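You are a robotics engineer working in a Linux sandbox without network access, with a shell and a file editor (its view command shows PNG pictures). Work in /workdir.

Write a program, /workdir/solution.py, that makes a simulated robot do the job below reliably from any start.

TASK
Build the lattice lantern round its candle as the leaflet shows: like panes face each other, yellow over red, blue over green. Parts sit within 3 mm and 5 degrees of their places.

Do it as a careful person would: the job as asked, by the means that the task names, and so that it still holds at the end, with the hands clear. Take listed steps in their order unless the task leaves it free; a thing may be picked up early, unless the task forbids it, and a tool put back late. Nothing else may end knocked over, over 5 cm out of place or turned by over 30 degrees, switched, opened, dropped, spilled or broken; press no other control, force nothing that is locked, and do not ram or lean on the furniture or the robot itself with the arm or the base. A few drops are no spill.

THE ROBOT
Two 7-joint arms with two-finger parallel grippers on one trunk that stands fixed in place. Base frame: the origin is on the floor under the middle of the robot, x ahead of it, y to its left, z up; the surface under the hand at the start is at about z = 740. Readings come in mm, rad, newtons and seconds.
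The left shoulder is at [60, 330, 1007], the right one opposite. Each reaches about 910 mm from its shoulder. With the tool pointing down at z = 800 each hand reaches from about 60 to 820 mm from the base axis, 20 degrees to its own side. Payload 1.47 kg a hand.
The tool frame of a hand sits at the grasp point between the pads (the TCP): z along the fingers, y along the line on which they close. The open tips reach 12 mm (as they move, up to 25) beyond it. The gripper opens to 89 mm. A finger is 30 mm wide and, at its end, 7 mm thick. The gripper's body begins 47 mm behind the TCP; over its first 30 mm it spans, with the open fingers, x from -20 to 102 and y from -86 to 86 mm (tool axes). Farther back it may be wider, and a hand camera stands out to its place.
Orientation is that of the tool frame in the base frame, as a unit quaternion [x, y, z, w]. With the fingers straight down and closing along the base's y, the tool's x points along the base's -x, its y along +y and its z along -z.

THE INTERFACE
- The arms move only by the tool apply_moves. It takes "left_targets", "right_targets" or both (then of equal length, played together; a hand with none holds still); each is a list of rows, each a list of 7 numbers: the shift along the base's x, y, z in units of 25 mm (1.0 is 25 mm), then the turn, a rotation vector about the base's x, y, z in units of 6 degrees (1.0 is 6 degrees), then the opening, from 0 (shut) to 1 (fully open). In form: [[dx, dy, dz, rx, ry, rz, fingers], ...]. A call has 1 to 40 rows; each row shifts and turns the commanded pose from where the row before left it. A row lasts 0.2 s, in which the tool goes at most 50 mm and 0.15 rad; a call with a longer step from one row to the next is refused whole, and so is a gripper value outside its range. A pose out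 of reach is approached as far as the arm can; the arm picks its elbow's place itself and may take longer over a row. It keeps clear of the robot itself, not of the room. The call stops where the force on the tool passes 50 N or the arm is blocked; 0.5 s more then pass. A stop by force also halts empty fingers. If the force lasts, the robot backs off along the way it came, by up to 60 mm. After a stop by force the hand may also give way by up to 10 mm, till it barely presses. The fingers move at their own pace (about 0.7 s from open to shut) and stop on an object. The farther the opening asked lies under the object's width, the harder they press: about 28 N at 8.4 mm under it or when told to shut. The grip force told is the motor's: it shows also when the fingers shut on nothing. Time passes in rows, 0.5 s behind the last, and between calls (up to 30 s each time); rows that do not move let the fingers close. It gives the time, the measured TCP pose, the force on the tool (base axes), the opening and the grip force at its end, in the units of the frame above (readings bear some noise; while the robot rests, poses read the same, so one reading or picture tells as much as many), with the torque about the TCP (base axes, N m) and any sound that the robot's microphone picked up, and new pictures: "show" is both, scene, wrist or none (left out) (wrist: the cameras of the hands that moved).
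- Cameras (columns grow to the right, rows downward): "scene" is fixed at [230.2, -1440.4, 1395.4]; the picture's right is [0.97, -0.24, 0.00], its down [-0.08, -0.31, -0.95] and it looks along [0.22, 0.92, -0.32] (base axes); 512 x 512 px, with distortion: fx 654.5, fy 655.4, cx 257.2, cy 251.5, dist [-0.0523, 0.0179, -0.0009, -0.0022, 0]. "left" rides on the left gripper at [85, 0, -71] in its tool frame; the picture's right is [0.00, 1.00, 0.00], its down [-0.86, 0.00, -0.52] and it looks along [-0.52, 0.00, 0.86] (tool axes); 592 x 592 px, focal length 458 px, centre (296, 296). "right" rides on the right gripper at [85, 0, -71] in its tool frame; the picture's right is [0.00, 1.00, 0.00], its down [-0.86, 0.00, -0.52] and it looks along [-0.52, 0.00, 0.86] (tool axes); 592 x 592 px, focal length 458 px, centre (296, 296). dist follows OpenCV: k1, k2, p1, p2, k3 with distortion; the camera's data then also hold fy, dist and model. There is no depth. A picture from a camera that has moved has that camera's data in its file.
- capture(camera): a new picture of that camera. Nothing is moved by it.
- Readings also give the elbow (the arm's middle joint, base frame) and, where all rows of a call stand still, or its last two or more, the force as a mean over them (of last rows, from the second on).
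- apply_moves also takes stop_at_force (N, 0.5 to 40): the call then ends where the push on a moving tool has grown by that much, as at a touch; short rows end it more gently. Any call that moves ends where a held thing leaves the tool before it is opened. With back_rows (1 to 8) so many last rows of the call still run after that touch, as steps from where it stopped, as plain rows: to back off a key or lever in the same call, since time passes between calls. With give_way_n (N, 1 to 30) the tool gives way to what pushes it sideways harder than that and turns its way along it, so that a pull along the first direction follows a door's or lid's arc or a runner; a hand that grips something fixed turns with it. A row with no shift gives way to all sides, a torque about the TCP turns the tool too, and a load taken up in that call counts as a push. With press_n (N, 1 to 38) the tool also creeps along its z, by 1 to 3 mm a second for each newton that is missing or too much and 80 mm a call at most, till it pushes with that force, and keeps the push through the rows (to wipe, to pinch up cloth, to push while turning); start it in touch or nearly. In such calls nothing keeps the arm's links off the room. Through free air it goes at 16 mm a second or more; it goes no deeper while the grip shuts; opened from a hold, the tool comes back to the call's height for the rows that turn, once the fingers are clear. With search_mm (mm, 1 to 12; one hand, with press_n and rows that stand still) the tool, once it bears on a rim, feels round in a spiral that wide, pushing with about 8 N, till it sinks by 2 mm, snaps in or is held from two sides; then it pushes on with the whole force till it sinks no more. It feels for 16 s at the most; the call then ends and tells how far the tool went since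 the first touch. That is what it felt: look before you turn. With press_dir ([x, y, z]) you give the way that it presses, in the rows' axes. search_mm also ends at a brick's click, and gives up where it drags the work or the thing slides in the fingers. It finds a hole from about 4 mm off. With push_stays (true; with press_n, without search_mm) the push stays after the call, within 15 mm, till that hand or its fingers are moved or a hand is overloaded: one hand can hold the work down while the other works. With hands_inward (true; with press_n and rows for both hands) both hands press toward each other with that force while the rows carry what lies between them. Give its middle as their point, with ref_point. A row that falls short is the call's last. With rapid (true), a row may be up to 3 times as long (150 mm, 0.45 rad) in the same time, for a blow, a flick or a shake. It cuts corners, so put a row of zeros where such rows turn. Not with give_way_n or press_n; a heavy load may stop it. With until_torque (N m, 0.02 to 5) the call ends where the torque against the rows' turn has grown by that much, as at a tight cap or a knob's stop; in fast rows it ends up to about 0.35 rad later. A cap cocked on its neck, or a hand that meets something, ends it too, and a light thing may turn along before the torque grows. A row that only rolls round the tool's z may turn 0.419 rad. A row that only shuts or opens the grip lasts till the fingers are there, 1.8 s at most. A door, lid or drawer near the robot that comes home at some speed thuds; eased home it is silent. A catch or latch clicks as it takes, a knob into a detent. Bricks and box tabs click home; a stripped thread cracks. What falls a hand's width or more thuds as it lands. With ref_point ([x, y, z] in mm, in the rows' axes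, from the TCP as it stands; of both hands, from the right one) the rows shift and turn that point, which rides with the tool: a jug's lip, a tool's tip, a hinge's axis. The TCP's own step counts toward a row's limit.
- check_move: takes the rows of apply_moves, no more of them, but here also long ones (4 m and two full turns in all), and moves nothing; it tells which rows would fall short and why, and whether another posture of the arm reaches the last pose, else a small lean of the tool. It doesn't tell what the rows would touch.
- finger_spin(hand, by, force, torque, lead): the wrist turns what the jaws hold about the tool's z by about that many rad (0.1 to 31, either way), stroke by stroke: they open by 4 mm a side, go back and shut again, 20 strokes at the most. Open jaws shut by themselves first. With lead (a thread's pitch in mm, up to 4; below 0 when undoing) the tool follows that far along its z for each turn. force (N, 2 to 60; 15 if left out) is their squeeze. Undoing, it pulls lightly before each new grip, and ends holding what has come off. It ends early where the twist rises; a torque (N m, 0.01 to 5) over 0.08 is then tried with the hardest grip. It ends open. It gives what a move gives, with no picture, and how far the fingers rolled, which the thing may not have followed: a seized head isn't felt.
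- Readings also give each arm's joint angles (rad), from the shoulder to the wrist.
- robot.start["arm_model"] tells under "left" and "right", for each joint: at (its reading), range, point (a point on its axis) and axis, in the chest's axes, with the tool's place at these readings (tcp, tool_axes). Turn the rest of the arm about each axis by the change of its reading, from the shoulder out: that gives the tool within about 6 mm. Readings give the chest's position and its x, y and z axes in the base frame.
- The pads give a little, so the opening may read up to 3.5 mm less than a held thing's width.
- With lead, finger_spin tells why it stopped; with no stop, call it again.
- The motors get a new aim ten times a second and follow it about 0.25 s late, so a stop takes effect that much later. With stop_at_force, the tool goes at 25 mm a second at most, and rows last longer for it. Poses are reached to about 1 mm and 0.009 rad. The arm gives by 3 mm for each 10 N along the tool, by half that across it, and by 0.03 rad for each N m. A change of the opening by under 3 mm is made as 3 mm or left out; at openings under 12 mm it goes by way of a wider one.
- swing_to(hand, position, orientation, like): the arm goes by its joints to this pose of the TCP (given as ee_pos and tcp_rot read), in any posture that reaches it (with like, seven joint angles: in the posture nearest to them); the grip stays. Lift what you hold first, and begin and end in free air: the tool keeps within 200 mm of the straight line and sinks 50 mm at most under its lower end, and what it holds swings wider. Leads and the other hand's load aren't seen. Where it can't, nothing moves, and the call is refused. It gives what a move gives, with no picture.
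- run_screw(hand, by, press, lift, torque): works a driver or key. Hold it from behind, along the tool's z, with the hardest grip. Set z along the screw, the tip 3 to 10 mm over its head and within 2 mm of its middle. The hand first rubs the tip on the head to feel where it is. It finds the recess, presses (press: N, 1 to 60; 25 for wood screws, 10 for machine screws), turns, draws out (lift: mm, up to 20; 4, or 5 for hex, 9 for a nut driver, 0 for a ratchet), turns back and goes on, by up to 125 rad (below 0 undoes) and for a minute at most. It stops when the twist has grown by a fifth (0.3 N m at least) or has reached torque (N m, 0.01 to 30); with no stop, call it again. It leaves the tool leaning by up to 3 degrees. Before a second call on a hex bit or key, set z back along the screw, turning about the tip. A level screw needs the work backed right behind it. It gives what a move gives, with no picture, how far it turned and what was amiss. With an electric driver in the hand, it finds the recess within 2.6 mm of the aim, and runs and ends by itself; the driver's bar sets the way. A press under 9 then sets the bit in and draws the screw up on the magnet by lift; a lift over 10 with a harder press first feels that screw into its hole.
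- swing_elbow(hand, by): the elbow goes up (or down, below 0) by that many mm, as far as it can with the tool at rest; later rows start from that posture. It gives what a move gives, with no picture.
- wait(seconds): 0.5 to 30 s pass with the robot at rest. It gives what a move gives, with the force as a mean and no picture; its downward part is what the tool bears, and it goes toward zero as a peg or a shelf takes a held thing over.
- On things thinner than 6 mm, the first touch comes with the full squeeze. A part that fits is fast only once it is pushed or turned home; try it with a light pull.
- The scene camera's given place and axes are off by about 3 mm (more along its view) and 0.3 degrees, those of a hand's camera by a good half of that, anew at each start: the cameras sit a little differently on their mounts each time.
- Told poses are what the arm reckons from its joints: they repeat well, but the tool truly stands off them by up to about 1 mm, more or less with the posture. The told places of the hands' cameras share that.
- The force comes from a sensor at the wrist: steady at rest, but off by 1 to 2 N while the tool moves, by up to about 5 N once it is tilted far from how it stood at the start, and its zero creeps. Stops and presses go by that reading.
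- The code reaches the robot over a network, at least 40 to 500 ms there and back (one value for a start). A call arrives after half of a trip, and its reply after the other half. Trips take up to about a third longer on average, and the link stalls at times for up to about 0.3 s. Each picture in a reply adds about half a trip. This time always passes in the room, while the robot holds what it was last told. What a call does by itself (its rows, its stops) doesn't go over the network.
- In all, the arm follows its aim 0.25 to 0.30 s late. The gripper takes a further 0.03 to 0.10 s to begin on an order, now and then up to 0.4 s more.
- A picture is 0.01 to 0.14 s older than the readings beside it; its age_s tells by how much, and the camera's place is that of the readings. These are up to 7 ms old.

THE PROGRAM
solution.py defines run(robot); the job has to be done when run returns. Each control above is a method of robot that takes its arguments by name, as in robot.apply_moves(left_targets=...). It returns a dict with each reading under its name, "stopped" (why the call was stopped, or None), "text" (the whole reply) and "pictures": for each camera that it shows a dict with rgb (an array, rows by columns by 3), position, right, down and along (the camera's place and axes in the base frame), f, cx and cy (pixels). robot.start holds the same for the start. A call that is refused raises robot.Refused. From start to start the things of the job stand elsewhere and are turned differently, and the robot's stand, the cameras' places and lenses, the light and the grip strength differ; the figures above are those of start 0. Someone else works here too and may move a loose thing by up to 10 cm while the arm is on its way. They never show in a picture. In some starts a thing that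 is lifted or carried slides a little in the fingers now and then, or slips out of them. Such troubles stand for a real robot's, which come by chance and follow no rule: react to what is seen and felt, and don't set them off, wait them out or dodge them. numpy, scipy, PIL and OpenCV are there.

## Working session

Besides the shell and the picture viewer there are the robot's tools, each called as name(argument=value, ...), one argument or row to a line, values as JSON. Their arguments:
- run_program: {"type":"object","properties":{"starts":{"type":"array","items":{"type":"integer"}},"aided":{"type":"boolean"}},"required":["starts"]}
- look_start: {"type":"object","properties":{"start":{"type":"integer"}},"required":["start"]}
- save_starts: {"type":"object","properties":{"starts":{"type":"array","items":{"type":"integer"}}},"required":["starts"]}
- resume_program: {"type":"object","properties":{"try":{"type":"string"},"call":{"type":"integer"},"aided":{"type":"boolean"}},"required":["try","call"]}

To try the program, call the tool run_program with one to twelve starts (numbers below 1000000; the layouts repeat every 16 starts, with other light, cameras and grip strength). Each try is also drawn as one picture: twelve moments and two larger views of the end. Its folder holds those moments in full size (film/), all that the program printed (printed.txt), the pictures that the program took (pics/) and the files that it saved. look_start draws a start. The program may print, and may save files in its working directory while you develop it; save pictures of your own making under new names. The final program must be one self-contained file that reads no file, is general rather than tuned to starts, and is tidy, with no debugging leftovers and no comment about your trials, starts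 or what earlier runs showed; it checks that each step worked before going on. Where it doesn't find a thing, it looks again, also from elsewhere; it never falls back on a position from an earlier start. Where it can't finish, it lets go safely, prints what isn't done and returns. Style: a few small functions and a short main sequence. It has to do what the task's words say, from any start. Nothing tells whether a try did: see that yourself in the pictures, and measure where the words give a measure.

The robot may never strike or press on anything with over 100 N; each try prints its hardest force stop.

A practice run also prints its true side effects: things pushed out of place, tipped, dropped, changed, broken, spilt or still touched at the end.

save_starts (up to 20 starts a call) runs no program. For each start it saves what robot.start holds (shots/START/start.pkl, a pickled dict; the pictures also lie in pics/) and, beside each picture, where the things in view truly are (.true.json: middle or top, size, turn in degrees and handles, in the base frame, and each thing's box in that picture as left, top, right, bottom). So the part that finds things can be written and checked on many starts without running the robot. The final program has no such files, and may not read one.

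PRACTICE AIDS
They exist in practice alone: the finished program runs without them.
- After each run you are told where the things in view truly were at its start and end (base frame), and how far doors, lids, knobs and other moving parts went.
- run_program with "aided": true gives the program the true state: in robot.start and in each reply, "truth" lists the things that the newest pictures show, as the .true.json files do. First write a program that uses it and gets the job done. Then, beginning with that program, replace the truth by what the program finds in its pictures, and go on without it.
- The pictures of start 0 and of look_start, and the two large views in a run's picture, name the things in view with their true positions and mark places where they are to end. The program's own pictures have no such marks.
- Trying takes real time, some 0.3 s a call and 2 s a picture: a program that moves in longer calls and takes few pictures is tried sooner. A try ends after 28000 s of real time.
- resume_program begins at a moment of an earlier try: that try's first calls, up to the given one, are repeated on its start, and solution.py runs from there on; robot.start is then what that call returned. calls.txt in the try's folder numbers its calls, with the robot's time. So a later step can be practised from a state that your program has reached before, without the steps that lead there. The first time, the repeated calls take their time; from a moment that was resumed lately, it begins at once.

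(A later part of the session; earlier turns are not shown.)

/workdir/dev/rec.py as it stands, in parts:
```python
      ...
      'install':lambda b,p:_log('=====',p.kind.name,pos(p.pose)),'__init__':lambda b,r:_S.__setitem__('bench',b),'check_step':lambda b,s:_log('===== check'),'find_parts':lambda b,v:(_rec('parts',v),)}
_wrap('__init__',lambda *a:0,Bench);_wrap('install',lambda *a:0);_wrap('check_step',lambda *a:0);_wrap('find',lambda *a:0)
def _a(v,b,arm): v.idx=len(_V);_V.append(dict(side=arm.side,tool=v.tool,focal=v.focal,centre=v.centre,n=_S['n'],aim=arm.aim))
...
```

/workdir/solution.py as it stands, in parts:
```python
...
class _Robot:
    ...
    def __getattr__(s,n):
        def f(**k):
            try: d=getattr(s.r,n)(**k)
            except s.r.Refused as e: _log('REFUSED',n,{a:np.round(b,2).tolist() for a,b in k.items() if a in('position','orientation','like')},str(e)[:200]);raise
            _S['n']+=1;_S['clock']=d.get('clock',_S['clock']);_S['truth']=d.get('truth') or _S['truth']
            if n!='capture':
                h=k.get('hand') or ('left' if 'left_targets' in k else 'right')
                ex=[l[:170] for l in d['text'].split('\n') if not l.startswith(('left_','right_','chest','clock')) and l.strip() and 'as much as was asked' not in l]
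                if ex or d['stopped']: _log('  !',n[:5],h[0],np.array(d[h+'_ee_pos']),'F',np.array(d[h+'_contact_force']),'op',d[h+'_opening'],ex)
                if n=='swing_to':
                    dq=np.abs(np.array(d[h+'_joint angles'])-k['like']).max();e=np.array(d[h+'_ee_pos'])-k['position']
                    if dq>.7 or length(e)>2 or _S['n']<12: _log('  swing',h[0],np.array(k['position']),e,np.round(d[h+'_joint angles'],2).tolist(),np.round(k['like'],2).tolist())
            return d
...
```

View /workdir/runs/011_start0/film.png

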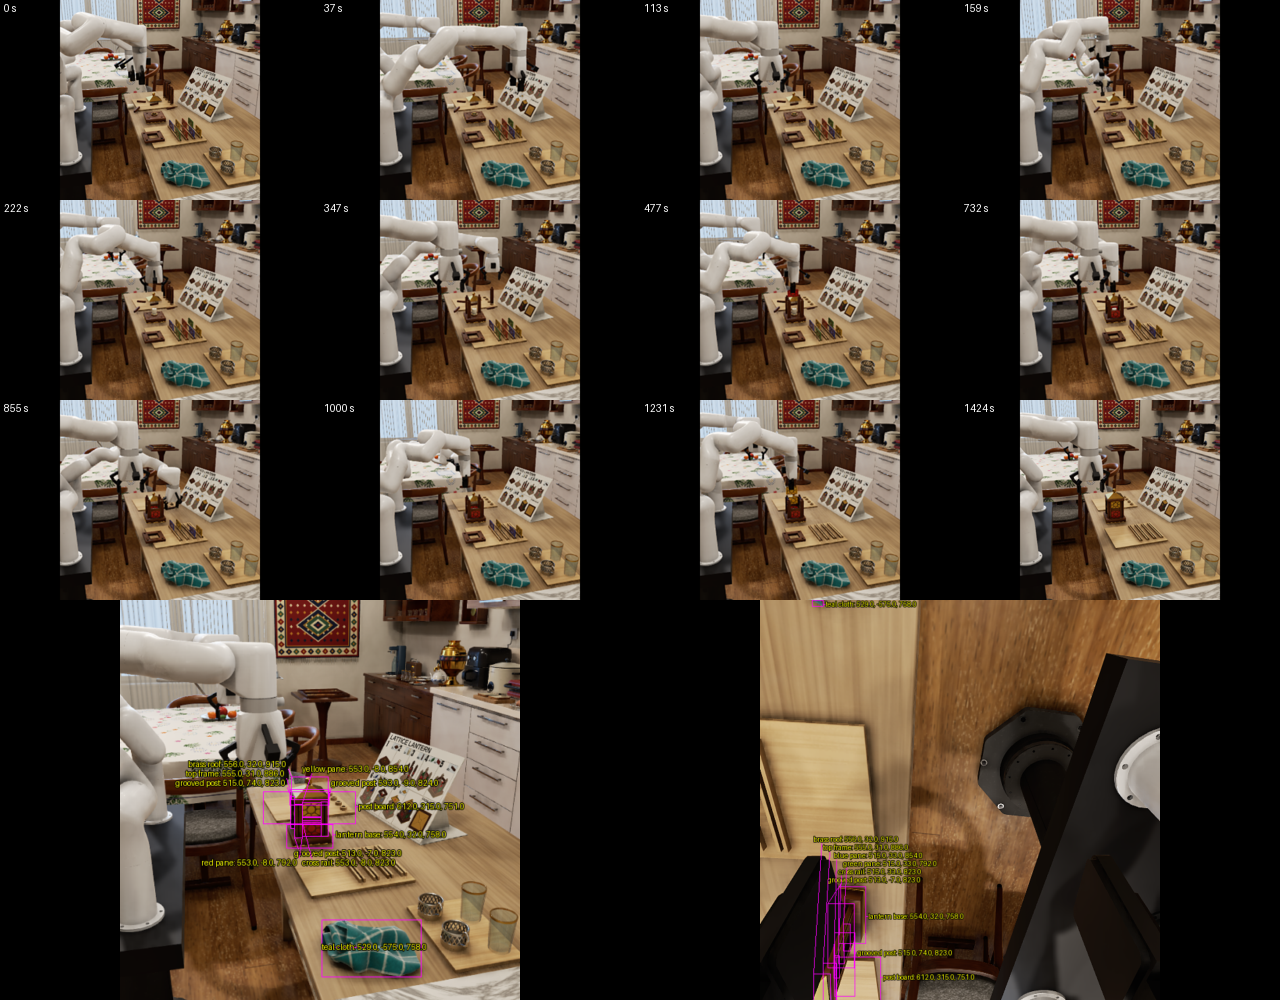

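```bash
cd /workdir; sed -i "s/and 'as much as was asked' not in l\]/and 'as much as was asked' not in l and 'joints allow' not in l]/; s/^_wrap('install',/_wrap('install',/; s/;_wrap('check_step',lambda \*a:0)/;_wrap('check_step',lambda *a:0);_wrap('find',lambda *a:0)/" dev/rec.py
f(){ grep -v 'joints allow' $1 | awk '{c[NR]=$0;k[NR]=$1;if($3=="measure")n[$1]++}END{for(i=1;i<=NR;i++)if(n[k[i]]<5||c[i]!~/measure/)print c[i]}' | sed 's/  */ /g'; }
f runs/011_start0/out.txt > /tmp/a0; f runs/011_start13/out.txt > /tmp/a13; grep -o "\['.*" /tmp/a0 /tmp/a13 -h| sed 's/[0-9.]\+/N/g' | sort | uniq -c | sort -rn | cut -c1-260; grep -A22 '== candle' /tmp/a0 | cut -c1-130;  grep -B4 -A3 REFUSED /tmp/a0 | cut -c1-230; echo; grep -B3 'PRINT' /tmp/a13 | cut -c1-200
```

```text
 63 99 ===== candle [ 0. 0. 22.5]
 69 119 measure #107 candle [430.4 265.6 755.5] y92.3 t95.0 d0.8 s0.76 
 75 127 measure #108 candle [430.5 265.7 755.6] y91.5 t94.6 d0.8 s0.77 
 75 127 wick 5
 75 127 wick 282
 80 133 last look #109 [432.7 266.1 755.5] y-88.6 t85.4 s0.63 
 83 138 grasped left op 29.6 cost 0 depth 27.0 side 1 lean 5 roll 190
 85 142 offer [510. 120. 950.] -2.501592653589793
 87 146 swing l [ 509.9 120. 1070.6] [ 0.3 -0.1 0.2] [-0.07, 0.12, -0.03, 2.17, 1.51, 1.64, 0.85] [0.17, 0.21, 0.02, 2.28, 1.72, 1
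 94 158 measure #110 candle [510.1 105.1 968.3] y0.1 t5.0 d3.3 s0.82 
 99 165 last look #111 [510.2 105.4 968.3] y-179.9 t5.0 s0.79 
 102 169 grasped right op 29.6 cost 13 depth 25.0 side 0 lean 5 roll 222
 110 180 held #112 [ 0.2 -0. 0.4] [-0. 0.1 -0. ] s0.64 
 110 180 lantern #113 True [-0.2 -0.4 0.5] [-0. -0. 0.1] [0.81] ERR [ 0.3 -1.3 0.5] -0 tilt0
 114 185 held #114 [ 0.1 -0. -0.2] [-0. 0.1 0. ] s0.64 
 114 185 lantern #115 True [-0.7 -0.4 0.2] [0. 0.1 0.1] [0.68] ERR [-0.5 -1.7 0.6] 0 tilt0
 116 188 feel True above goal 8.4
 118 189 held #116 [-0.1 0. 0. ] [-0.1 -0.4 0. ] s0.61 
 119 190 NOT HOME
 123 194 held #117 [ 0. 0.1 -0.2] [-0. 0.1 -0. ] s0.63 
 123 194 lantern #118 True [0.5 0.5 0.4] [-0. -0. -0.] [0.84] ERR [ 0. -1.2 1. ] 0 tilt0
 127 198 held #119 [-0. -0.1 0.2] [-0. -0.2 0. ] s0.61 
 127 198 lantern #120 True [-1.1 -0.2 -0.7] [-0. -0. -0.4] [0.62] ERR [-1.1 -1.4 0.3] -0 tilt0
 611 844 measure #241 rail [706.7 184.7 746. ] y14.2 t90.0 d1.0 s0.72 ERR [ 0.7 -0.3 -0. ] 0 tilt90
 616 852 last look #242 [706.5 185.2 746. ] y14.2 t90.0 s0.55 ERR [ 0.5 0.2 -0. ] 0 tilt90
 619 856 grasped left op 68.8 cost 18 depth 10.8 side 1 lean 8 roll 120
 621 860 offer [510. 120. 950.] 0.64
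 622 862 REFUSED swing_to {'position': [510.09, 119.95, 1069.45], 'orientation': [0.5, -0.5, 0.5, 0.5], 'like': [0.17, 0.21, 0.02, 2.28, 1.72, 1.45, 0.64]} it found no way there; nothing moved
 622 862 PRINT Setback: the left arm cannot get there (it found no way there; nothing moved).
 625 870 feel False above goal 0.0
 667 927 parts #243 7 base [553.8 31.1 774.9] y-2.1 t0.0 top(491,-238,757|0) roo(624,370,758|0) blu(614,-161,775|0) blu(700,-266,776|0) yel(654,-159,775|0) yel(740,-264,775|0) rai(708,184,747|90)

 131 212 ===== post [-40. 40. 55.5]
 139 224 measure #120 post [620.4 301.6 813.2] y82.9 t0.0 d10.0 s0.40 ERR [-0.6 10.6 -4.8] -10 tilt0
 145 232 measure #121 post [620.4 299.2 816.7] y85.4 t0.0 d12.5 s0.30 ERR [-0.6 8.2 -1.3] -8 tilt0
 145 232 PRINT Setback: the post is not where it was seen.
--
 465 733 ===== rail [-40. 0. 55.]
 473 743 measure #228 rail [435.3 231.1 757.3] y-2.5 t0.0 d1.2 s0.81 
 478 752 last look #229 [435.3 230.4 757.4] y177.4 t0.0 s0.00 
 478 752 PRINT Setback: the rail has moved.
--
 583 905 measure #271 base [ 443.1 -284.8 762.3] y7.0 t0.0 d7.1 s0.25 
 583 905 measure #272 base [ 473.6 -277.8 768.5] y21.7 t0.0 d2.5 s0.22 
 583 905 measure #273 base [ 467.3 -304.6 769.7] y47.2 t3.2 d2.3 s0.20 
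 583 905 PRINT Setback: the base is not to be seen.
--
 657 1023 measure #306 base [ 473. -282.8 766.4] y24.0 t0.0 d2.0 s0.22 
 657 1023 NOT HOME
 657 1023 REFUSED swing_to {'position': [399.34, -309.35, 952.33], 'orientation': [0.7, 0.71, -0.1, 0.1], 'like': [1.04, 0.74, 0.0, 1.04, 0.0, 1.35, 2.62]} it found no way there; nothing moved
 657 1023 PRINT Setback: the left arm cannot get there (it found no way there; nothing moved).
--
 743 1160 measure #338 base [ 448.7 -289.1 761.5] y16.3 t3.9 d6.6 s0.25 
 743 1160 measure #339 base [ 477.7 -298.4 766.6] y66.3 t6.4 d4.3 s0.22 
 743 1160 measure #340 base [ 471. -268.1 770. ] y45.1 t4.5 d3.6 s0.19 
 743 1160 PRINT Setback: the base is not to be seen.
--
 845 1318 ===== check
 859 1336 lantern #375 True [ 0.4 0.4 -0.1] [-0.1 -0.1 0.5] [0.37, 0.35, 0.37, 0.38, 0.46] ERR [-0.3 -0.9 8.2] 1 tilt0
 859 1336 measure #376 rail [445.9 8. 822.8] y35.1 t0.0 d8.0 s0.54 ERR [-1.1 0. -0.2] 1 tilt0
 859 1336 PRINT Setback: the rail is not in its place.
 897 1388 parts #377 6 base [467.5 -24.3 773. ] y34.5 t4.8 top(449,-289,758|0) roo(522,312,759|0) blu(606,-340,775|6) blu(523,-231,775|0) yel(644,-340,775|0) yel(561,-231,775|4)
 897 1388 ===== rail [ 0. 40. 55.]
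 897 1388 PRINT Setback: no rail is to be seen.
--
 935 1442 ===== rail [ 0. 40. 55.]
 941 1455 measure #419 rail [524.7 -58.3 763.7] y41.0 t97.2 d6.1 s0.34 
 947 1463 measure #420 rail [522.4 -54.6 760.6] y34.6 t90.0 d5.1 s0.38 
 947 1463 PRINT Setback: the rail is not where it was seen.
--
 985 1513 ===== rail [ 0. 40. 55.]
 992 1527 measure #444 rail [308.3 242.3 743.6] y90.6 t176.7 d4.3 s0.36 
 998 1535 measure #445 rail [307.2 243.9 740.8] y93.0 t168.7 d7.6 s0.21 
 998 1535 PRINT Setback: the rail is not where it was seen.
 999 1538 PRINT Not done: rail, blue pane, blue pane, yellow pane, yellow pane, top frame, roof.
```

```bash
cd /workdir; ls; ls dev; wc -l dev/p*.py
```

```text
all_truth.txt
dev
pics
runs
shots
solution.py
start0
build.sh
core.py
dims.py
found.pkl
mont.py
mounts.pkl
ortho.py
p1_shapes.py
p2_fit.py
p3_parts.py
p4_find.py
p5_arm.py
p6_bench.py
p7_job.py
prep.py
proto.py
rec.py
t.py
t2.py
xarm.py
xlib.py
  220 dev/p1_shapes.py
  186 dev/p2_fit.py
  100 dev/p3_parts.py
  122 dev/p4_find.py
  207 dev/p5_arm.py
  187 dev/p6_bench.py
  373 dev/p7_job.py
    9 dev/prep.py
  138 dev/proto.py
 1542 total
```

```bash
cd /workdir; cat dev/p1_shapes.py dev/p2_fit.py dev/p3_parts.py
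```

```text
"""Builds the lattice lantern round its candle, in the order of the leaflet.

Things are found by their colours in the hand cameras' pictures and measured by
fitting their edges. Lengths are in mm and angles in degrees; a pose is a 4 x 4
matrix in the robot's base frame.
"""
import itertools
from contextlib import suppress
from dataclasses import dataclass

import cv2
import numpy as np
from scipy.spatial import ConvexHull
from scipy.spatial.transform import Rotation

X, Y, Z = np.eye(3)


# ------------------------------------------------------------------ geometry

def shift(*offset):
    pose = np.eye(4)
    pose[:3, 3] = np.ravel(offset)
    return pose


def lifted(pose, height):
    return shift(0, 0, height) @ pose


def turn(axis, degrees=1.0):
    pose = np.eye(4)
    pose[:3, :3] = cv2.Rodrigues(np.radians(np.asarray(axis, float) * degrees))[0]
    return pose


def inv(pose):
    return np.linalg.inv(pose)


def pos(pose):
    return pose[:3, 3].copy()


def carry(pose, points):
    return points @ pose[:3, :3].T + pose[:3, 3]


def rotvec(pose):
    return Rotation.from_matrix(pose[:3, :3]).as_rotvec(degrees=True)


def length(vectors):
    return np.linalg.norm(vectors, axis=-1)


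def unit(vectors):
    return vectors / np.maximum(length(vectors), 1e-9)[..., None]


def heading(vector):
    return np.degrees(np.arctan2(vector[1], vector[0]))


def angle(a, b):
    return np.degrees(np.arccos(np.clip(unit(a) @ unit(b), -1, 1)))


def wrap(degrees, period=360):
    return (degrees + period / 2) % period - period / 2


def nudge(x):
    """The pose given by a shift x[:3] and a rotation vector x[3:6]."""
    pose = turn(x[3:6])
    pose[:3, 3] = x[:3]
    return pose


def about(frame, change):
    """A change that is given in a frame, as seen from the base frame."""
    return frame @ change @ inv(frame)


def difference(a, b):
    """How far two poses lie apart, in mm and in degrees."""
    return length(pos(a) - pos(b)), length(rotvec(inv(a) @ b))


class Boxes:
    """Oriented boxes, each with a middle, three axes (rows) and half sizes."""

    def __init__(self, middles=(), axes=(), halves=()):
        self.middles = np.reshape(middles, (-1, 3))
        self.axes = np.reshape(axes, (-1, 3, 3))
        self.halves = np.reshape(halves, (-1, 3))

    @staticmethod
    def around(*pieces):
        low = np.array([p.min(0) for p in pieces])
        high = np.array([p.max(0) for p in pieces])
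        return Boxes((low + high) / 2, [np.eye(3)] * len(pieces), (high - low) / 2)

    def at(self, pose):
        return Boxes(carry(pose, self.middles), self.axes @ pose[:3, :3].T, self.halves)

    def __add__(self, other):
        return Boxes(np.vstack([self.middles, other.middles]), np.vstack([self.axes, other.axes]),
                     np.vstack([self.halves, other.halves]))

    def corners(self):
        return self.middles[:, None] + (box(1, 1, 1) * self.halves[:, None]) @ self.axes

    def gap(self, other):
        """The least clearance to other boxes; below 0 where they overlap."""
        if not len(self.middles) or not len(other.middles):
            return np.inf
        a, b = np.broadcast_arrays(self.axes[:, None], other.axes[None])
        crossed = np.cross(a[..., None, :], b[..., None, :, :]).reshape(*a.shape[:2], 9, 3)
        ways = unit(np.concatenate([a, b, crossed + 1e-6], 2)).swapaxes(2, 3)
        apart = np.abs((self.middles[:, None] - other.middles)[:, :, None] @ ways)
        apart -= self.halves[:, None, None] @ np.abs(a @ ways)
        apart -= other.halves[None, :, None] @ np.abs(b @ ways)
        return apart.max(3).min()

    def hide(self, points, eye, margin=0.0):
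        """Which points the boxes hide from an eye."""
        origin = np.einsum("bij,bj->bi", self.axes, eye - self.middles)[..., None]
        rays = self.axes @ (points - eye).T + 1e-9
        half = (self.halves + margin)[..., None] * np.sign(rays)
        enter, leave = ((-half - origin) / rays).max(1), ((half - origin) / rays).min(1)
        return ((enter < leave) & (enter < 1) & (enter > 0)).any(0)


# -------------------------------------------------------------------- shapes

def box(x, y, z):
    """Corners of a box; a single number stands for a span from minus to plus."""
    spans = [(-s, s) if np.isscalar(s) else s for s in (x, y, z)]
    return np.array(list(itertools.product(*spans)), float)


def hull(*pieces):
    return np.vstack(pieces)


def round_piece(*profile, sides=24):
    """Corners of a turned piece, from pairs of radius and height."""
    turns = np.arange(sides) * 2 * np.pi / sides
    return np.array([[r * np.cos(t), r * np.sin(t), z] for r, z in profile for t in turns])


def fourfold(piece):
    return [carry(turn(Z, 90 * k), piece).round(6) for k in range(4)]


class Shape:
    """A rigid thing made of convex pieces, with points along its edges.

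    Marks are further pieces whose edges show but which hide nothing. Bulk is a
    rougher outline, for keeping clear of the thing.
    """

    def __init__(self, *pieces, marks=(), bulk=None):
        hulls = [ConvexHull(p) for p in pieces]
        planes = [np.unique(h.equations.round(5), axis=0) for h in hulls]
        self.planes = np.vstack(planes)
        self.firsts = np.cumsum([0] + [len(p) for p in planes[:-1]])
        self.corners = np.vstack(pieces)
        self.bulk = Boxes.around(*(bulk or [self.corners]))
        edges = np.vstack([self.edge_points(h) for h in hulls])
        edges = np.vstack([edges[self.exposed(edges)]] + [self.mark_points(m) for m in marks])
        self.points, self.tangents, self.face_a, self.face_b = edges.swapaxes(0, 1)
        self.sharp = (self.face_a * self.face_b).sum(1) < 0.9
        cloud = np.random.default_rng(0).uniform(self.corners.min(0), self.corners.max(0), (3000, 3))
        self.filling = cloud[self.contains(cloud, 0.7)][:150]

    @staticmethod
    def spread(start, end, face_a, face_b):
        size = length(end - start)
        count = int(1.6 * np.sqrt(size) - 1)
        return [[start + (end - start) * (k + 0.5) / count, (end - start) / size, face_a, face_b]
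                for k in range(count)]

    def edge_points(self, convex):
        normals, found = convex.equations[:, :3], []
        for i, k in np.ndindex(convex.neighbors.shape):
            j = convex.neighbors[i, k]
            if j > i and normals[i] @ normals[j] < 0.9999:
                ends = convex.points[np.delete(convex.simplices[i], k)]
                found += self.spread(*ends, normals[i], normals[j])
        return np.reshape(found, (-1, 4, 3))

    def mark_points(self, loop):
        found = []
        for start, end in zip(loop, np.roll(loop, 1, 0)):
            outward = unit((start + end) / 2 - loop.mean(0))
            found += self.spread(start, end, Z, unit(Z - outward))
        return np.reshape(found, (-1, 4, 3))

    def exposed(self, edges):
        """Which edge points have both of their faces in the open."""
        points, _, a, b = edges.swapaxes(0, 1)
        cosine = (a * b).sum(1, keepdims=True)
        return ~(self.contains(points + 0.05 * a + 0.2 * unit(a * cosine - b))
                 | self.contains(points + 0.05 * b + 0.2 * unit(b * cosine - a)))

    def contains(self, points, depth=0.0):
        heights = points @ self.planes[:, :3].T + self.planes[:, 3]
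        return (np.maximum.reduceat(heights, self.firsts, 1) < -depth).any(1)

    def hit(self, points, ways):
        """Which rays, from these points along these ways, meet the shape."""
        slopes = ways @ self.planes[:, :3].T + 1e-9
        reach = -(points @ self.planes[:, :3].T + self.planes[:, 3] + 0.02) / slopes
        enter = np.maximum.reduceat(np.where(slopes < 0, reach, 0), self.firsts, 1)
        leave = np.minimum.reduceat(np.where(slopes > 0, reach, np.inf), self.firsts, 1)
        return (np.maximum(enter, 0) < leave).any(1)


# ------------------------------------------------------------------ pictures

def ramp(values, low, high):
    return np.clip((values - low) / (high - low), 0, 1)


def tints(rgb):
    """Red and blue against green, and the brightness, all as logarithms."""
    red, green, blue = cv2.split(np.log(cv2.GaussianBlur(np.float32(rgb), (0, 0), 0.7) + 8))
    return np.dstack([red - green, blue - green, green])


# How much a pixel looks like each material, from its tints less those of the table.
COLOURS = {
    "wood": lambda r, b, v: ramp(r + b / 2, 0.06, 0.14) * ramp(r, 0.0, 0.1) * ramp(r, 0.95, 0.7),
    "red": lambda r, b, v: ramp(r + b / 2, 0.3, 0.7) * ramp(r, 0.2, 0.4),
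    "green": lambda r, b, v: ramp(r + b / 2, -0.1, -0.35) * ramp(r, -0.03, -0.15) * ramp(b, 0.25, 0.1),
    "blue": lambda r, b, v: ramp(b + r, 0.25, 0.5) * ramp(b, 0.2, 0.5) * ramp(v, -2.2, -1.8),
    "yellow": lambda r, b, v: ramp(r + b / 2, -0.08, -0.16) * ramp(b, -0.1, -0.3) * ramp(r, -0.35, -0.2),
    "white": lambda r, b, v: ramp(b - r, 0.15, 0.28) * ramp(b, 0.6, 0.45) * ramp(r, -0.5, -0.35) * ramp(v, -0.7, -0.35),
    "black": lambda r, b, v: ramp(v, -0.6, -1.2),
    "table": lambda r, b, v: ramp(abs(r + b / 2), 0.1, 0.06) * ramp(abs(b - 0.03), 0.28, 0.2) * ramp(v, -0.6, -0.4),
}


class View:
    """A picture from a hand's camera, with the tool's pose and the hands in it."""

    def __init__(self, picture, camera, hands):
        self.rgb = np.asarray(picture["rgb"], np.uint8)
        self.camera = camera
        self.tool = camera_pose(picture) @ inv(camera.told_mount)
        self.focal = picture["f"]
        self.centre = np.array([picture["cx"], picture["cy"]]) - 0.5
        self.hands = hands
        self.smooth = cv2.GaussianBlur(np.float32(self.rgb), (0, 0), 0.6)
        self.masks = {}

    @property
    def pose(self):
        return self.tool @ self.camera.mount

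    def mask(self, colour):
        if colour not in self.masks:
            self.masks[colour] = np.float32(COLOURS[colour](*cv2.split(tints(self.rgb) - self.camera.table_tint)))
        return self.masks[colour]

    def pixels(self, seen):
        """Pixels of points that are given in the camera's frame."""
        return seen[..., :2] / np.maximum(seen[..., 2:], 1e-3) * self.focal + self.centre

    def project(self, points):
        return self.pixels(carry(inv(self.pose), points))

    def shows(self, points, blockers):
        pixels = self.project(points)
        shown = ((pixels > 3) & (pixels < np.array(self.rgb.shape[1::-1]) - 4)).all(1)
        shown[shown] = ~blockers.hide(points[shown], pos(self.pose), 0.3)
        return shown

    def uncovered(self, boxes):
        """A mask of the pixels that none of the boxes falls on."""
        free = np.ones(self.rgb.shape[:2], np.float32)
        for corners in carry(inv(self.pose), boxes.corners()):
            if corners[:, 2].min() > 1:
                cv2.fillConvexPoly(free, cv2.convexHull(np.int32(self.pixels(corners))), 0)
        return free


def camera_pose(picture):
    pose = shift(picture["position"])
    pose[:3, :3] = Rotation.from_matrix(np.transpose([picture[k] for k in ("right", "down", "along")])).as_matrix()
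    return pose


def sample(image, pixels):
    pixels = np.float32(np.clip(pixels, -1, 2000))
    return cv2.remap(image, pixels[..., 0], pixels[..., 1], cv2.INTER_LINEAR, borderMode=cv2.BORDER_REPLICATE)


# ------------------------------------------------------------- fitting edges

class Trace:
    """The edges that a picture shows near those which a shape should have there."""

    def __init__(self, view, shape, colour, seen, blockers, radius):
        self.view = view
        self.points, self.normals, self.outline = self.visible_edges(shape, seen, blockers)
        self.origins = view.pixels(carry(seen, self.points))
        self.offsets = self.strengths = np.zeros((0, 1))
        if len(self.points):
            self.search(colour, radius)

    def visible_edges(self, shape, seen, blockers):
        eye = pos(inv(seen))
        sight = unit(eye - shape.points)
        facing = np.array([(shape.face_a * sight).sum(1), (shape.face_b * sight).sum(1)])
        contour = facing[0] * facing[1] <= 0
        keep = np.flatnonzero(contour | (shape.sharp & (facing.min(0) > 0.1)))
        keep = keep[~shape.hit(shape.points[keep], sight[keep])]
        keep = keep[self.view.shows(carry(self.view.pose @ seen, shape.points[keep]), blockers)]
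        points, sight, tangents = shape.points[keep], sight[keep], shape.tangents[keep]
        outward = unit(np.cross(sight, tangents))
        outward *= np.where((outward * (shape.face_a + shape.face_b)[keep]).sum(1) < 0, -1, 1)[:, None]
        outline = contour[keep] & ~shape.hit(points + 0.3 * outward + 200 * sight, -sight)
        here, along, beside = (self.view.pixels(carry(seen, points + way)) for way in (0, tangents, outward))
        normals = unit(along - here) @ [[0, 1], [-1, 0]]
        return points, normals * np.sign((normals * (beside - here)).sum(1))[:, None], outline

    def search(self, colour, radius):
        """Finds the steps in colour across each edge; on the outline, those that leave the material count most."""
        steps = np.arange(-radius - 3, radius + 3.1, 0.5)
        lines = self.origins[:, None] + steps[:, None] * self.normals[:, None]
        sideways = (self.normals @ [[0, 1], [-1, 0]])[:, None]
        profile = sum(sample(self.view.smooth, lines + k * sideways) for k in (-1.5, 0, 1.5)) / 3
        slope = length(np.roll(profile, -1, 1) - np.roll(profile, 1, 1))
        before, after = np.roll(slope, 1, 1), np.roll(slope, -1, 1)
        offsets = steps + 0.25 * (after - before) / np.maximum(2 * slope - before - after, 1e-6)
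        strengths = slope ** 2 / (slope ** 2 + 7 ** 2) * ((slope > before) & (slope >= after))
        mask = sample(self.view.mask(colour), lines)
        leaving = sum(np.roll(mask, k, 1) - np.roll(mask, -k, 1) for k in (2, 4, 6)) / 3
        leaving = np.maximum(leaving, 0) * slope / cv2.dilate(slope + 1e-6, np.ones((1, 13)))
        strengths *= 0.25 + 0.75 * self.outline[:, None] * leaving
        best = 6 + np.argsort(-strengths[:, 6:-6], 1)[:, :4]
        self.offsets, self.strengths = (np.take_along_axis(a, best, 1) for a in (offsets, strengths))

    def across(self, seen):
        return ((self.view.pixels(carry(seen, self.points)) - self.origins) * self.normals).sum(1)

    def match(self, seen, width):
        """For each point, the way to the likeliest edge in pixels, and its weight."""
        errors = self.offsets - self.across(seen)[:, None]
        weights = self.strengths * np.exp(-0.5 * np.minimum((errors / width) ** 2, 50))
        best = np.arange(len(errors)), weights.argmax(1)
        return np.clip(errors[best], -50, 50), weights[best]


def align(sights, leeway, radii):
    """The parameters with which shapes lie best on their edges in the pictures.

    A sight is a view, a shape, its colour, what may hide it, and a function from the
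    parameters to the shape's pose in the camera's frame. Leeway tells how far each
    parameter is likely to lie from 0.
    """
    leeway = np.asarray(leeway, float)
    x, probes = np.zeros(len(leeway)), 0.01 * np.eye(len(leeway))
    for radius in radii:
        traces = []
        for view, shape, colour, blockers, seen in sights:
            trace = Trace(view, shape, colour, seen(x), blockers, radius)
            traces.append((trace, seen, np.array([trace.across(seen(x + p)) for p in probes]) / 0.01))
        for width in radius * np.array([0.6, 0.5, 0.4, 0.3, 0.3]):
            normal, pull = np.diag(leeway ** -2), -x / leeway ** 2
            for trace, seen, slopes in traces:
                errors, weights = trace.match(seen(x), width)
                weighted = slopes * weights * np.where(trace.outline, 1, min(1, 3 / radius)) / (1 + width ** 2)
                normal, pull = normal + weighted @ slopes.T, pull + weighted @ errors
            x = x + np.linalg.solve(normal, pull)
    return x


def sights_of(views, kind, pose, frame, blockers):
    """Sights of a part whose parameters are shifts along, and turns about, the axes of frame."""
    tail = inv(frame) @ pose
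    return [(view, kind.shape, kind.colour, blockers + view.hands,
             lambda x, head=inv(view.pose) @ frame: head @ nudge(x) @ tail) for view in views]


def fit(views, kind, pose, frame, leeway, blockers, radii):
    """Refines a part's pose. Leeway is given along and about the axes of frame."""
    return about(frame, nudge(align(sights_of(views, kind, pose, frame, blockers), leeway, radii))) @ pose


def agreement(views, kind, pose, blockers):
    """How well the pictures show a part at this pose, by its outline and its colour, from 0 to 1."""
    shape, colour = kind.shape, kind.colour
    edges, filling = [np.zeros(4)], [np.zeros(4)]
    inside = carry(pose, shape.filling)
    for view in views:
        seen, hiding = inv(view.pose) @ pose, blockers + view.hands
        trace = Trace(view, shape, colour, seen, hiding, 3)
        edges.append(trace.match(seen, 1.0)[1][trace.outline])
        filling.append(sample(view.mask(colour), view.project(inside)[None])[0][view.shows(inside, hiding)])
    return np.sqrt(np.concatenate(edges)).mean() * ramp(np.concatenate(filling).mean(), 0.0, 0.45)


# ----------------------------------------------------------------- the parts

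TABLE = 740.0
PITCH = 40.0
UPRIGHT, ON_SIDE = np.eye(4), turn(X, 90)


def spins(count, flips=False):
    return [turn(Z, 360 * k / count) @ turn(X, 180 * f) for f in range(1 + flips) for k in range(count)]


def sockets(half, height):
    return fourfold(np.array([[1, 1, 0], [-1, 1, 0], [-1, -1, 0], [1, -1, 0]]) * half + [PITCH, PITCH, height])


def base_shape():
    ring = round_piece((19.5, 0), (19.5, 9))
    return Shape(box(62, 62, (-24.5, 0)), box(64, 64, (-28, -24.51)), ring, marks=sockets(5.3, 0.05),
                 bulk=[box(63, 63, (-28, 0)), ring])


def post_shape():
    core = hull(box(5, 5, 65.5), box(3.7, 3.7, 68.5))
    corner = hull(box((2.5, 10), (2.5, 10), (-52, 53)), box((4.2, 10), (4.2, 10), (-55.5, 56.5)))
    return Shape(core, *fourfold(corner), bulk=[core, box(10, 10, (-55.5, 56.5))])


def frame_shape():
    bars = fourfold(box((-53, 28), (28, 53), (-6, 7)))
    return Shape(*bars, marks=sockets(5.6, 7.05), bulk=bars)


def roof_shape():
    plug, knob = box(26, 26, (-9.5, 0)), round_piece((10.3, 32), (10.3, 47), (5.5, 52), sides=16)
    return Shape(plug, hull(box(50, 50, (0, 2.7)), box(9, 9, (0, 26.5))), knob,
                 bulk=[plug, box(50, 50, (0, 8)), box(41, 41, (8, 16)), box(27, 27, (16, 26)), knob])


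@dataclass(eq=False)
class Kind:
    """A kind of part.

    Likenesses are the turns that leave it as it is. Rests are the ways it may lie:
    how it is tipped, after how much of a turn it looks the same again, and at which
    share of its height it shows best. Lookalikes are turns that are easily missed.
    """
    name: str
    colour: str
    shape: Shape
    likenesses: list
    rests: list
    lookalikes: tuple = ()


PANE_SHAPE = Shape(hull(box(34.5, 2, 22), box(32.5, 2, 24)))
RAIL_SHAPE = Shape(box(28.5, 6, 7), hull(box(34.5, 2, 5), box(32.5, 2, 7)))

BASE = Kind("base", "wood", base_shape(), spins(4), [(UPRIGHT, 90, 0.7)])
CANDLE = Kind("candle", "white", Shape(round_piece((15, -21), (15, 22))), spins(24),
              [(UPRIGHT, 1, 0.97), (ON_SIDE, 180, 0.6)])
POST = Kind("post", "wood", post_shape(), spins(4, True), [(UPRIGHT, 90, 0.8), (ON_SIDE, 180, 0.8)],
            (turn(Z, 30), turn(Z, -30)))
RAIL = Kind("rail", "wood", RAIL_SHAPE, spins(2, True), [(UPRIGHT, 180, 0.6)], (ON_SIDE,))
FRAME = Kind("top frame", "wood", frame_shape(), spins(4, True), [(UPRIGHT, 90, 0.9)])
ROOF = Kind("roof", "yellow", roof_shape(), spins(4), [(UPRIGHT, 90, 0.2)])
RED, GREEN, BLUE, YELLOW = PANES = [
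    Kind(f"{colour} pane", colour, PANE_SHAPE, spins(2, True), [(UPRIGHT, 180, 0.95), (ON_SIDE, 180, 0.9)])
    for colour in ("red", "green", "blue", "yellow")]


@dataclass(eq=False)
class Part:
    kind: Kind
    pose: np.ndarray

    @property
    def bulk(self):
        return self.kind.shape.bulk.at(self.pose)


def bulk_of(parts):
    return sum((part.bulk for part in parts), Boxes())


def wall(kind, sides, height):
    return [Part(kind, turn(Z, 90 * side) @ shift(0, PITCH, height)) for side in sides]


# The steps of the leaflet: each part with its place, from the middle of the base's top.
STEPS = [
    [Part(CANDLE, shift(0, 0, 22.5))],
    [Part(POST, spin @ shift(PITCH, PITCH, 55.5)) for spin in spins(4)],
    wall(RED, (0, 2), 24) + wall(GREEN, (1, 3), 24),
    wall(RAIL, (0, 2, 1, 3), 55),
    wall(BLUE, (1, 3), 86) + wall(YELLOW, (0, 2), 86),
    [Part(FRAME, shift(0, 0, 119.5))],
    [Part(ROOF, shift(0, 0, 126.5))],
]
```

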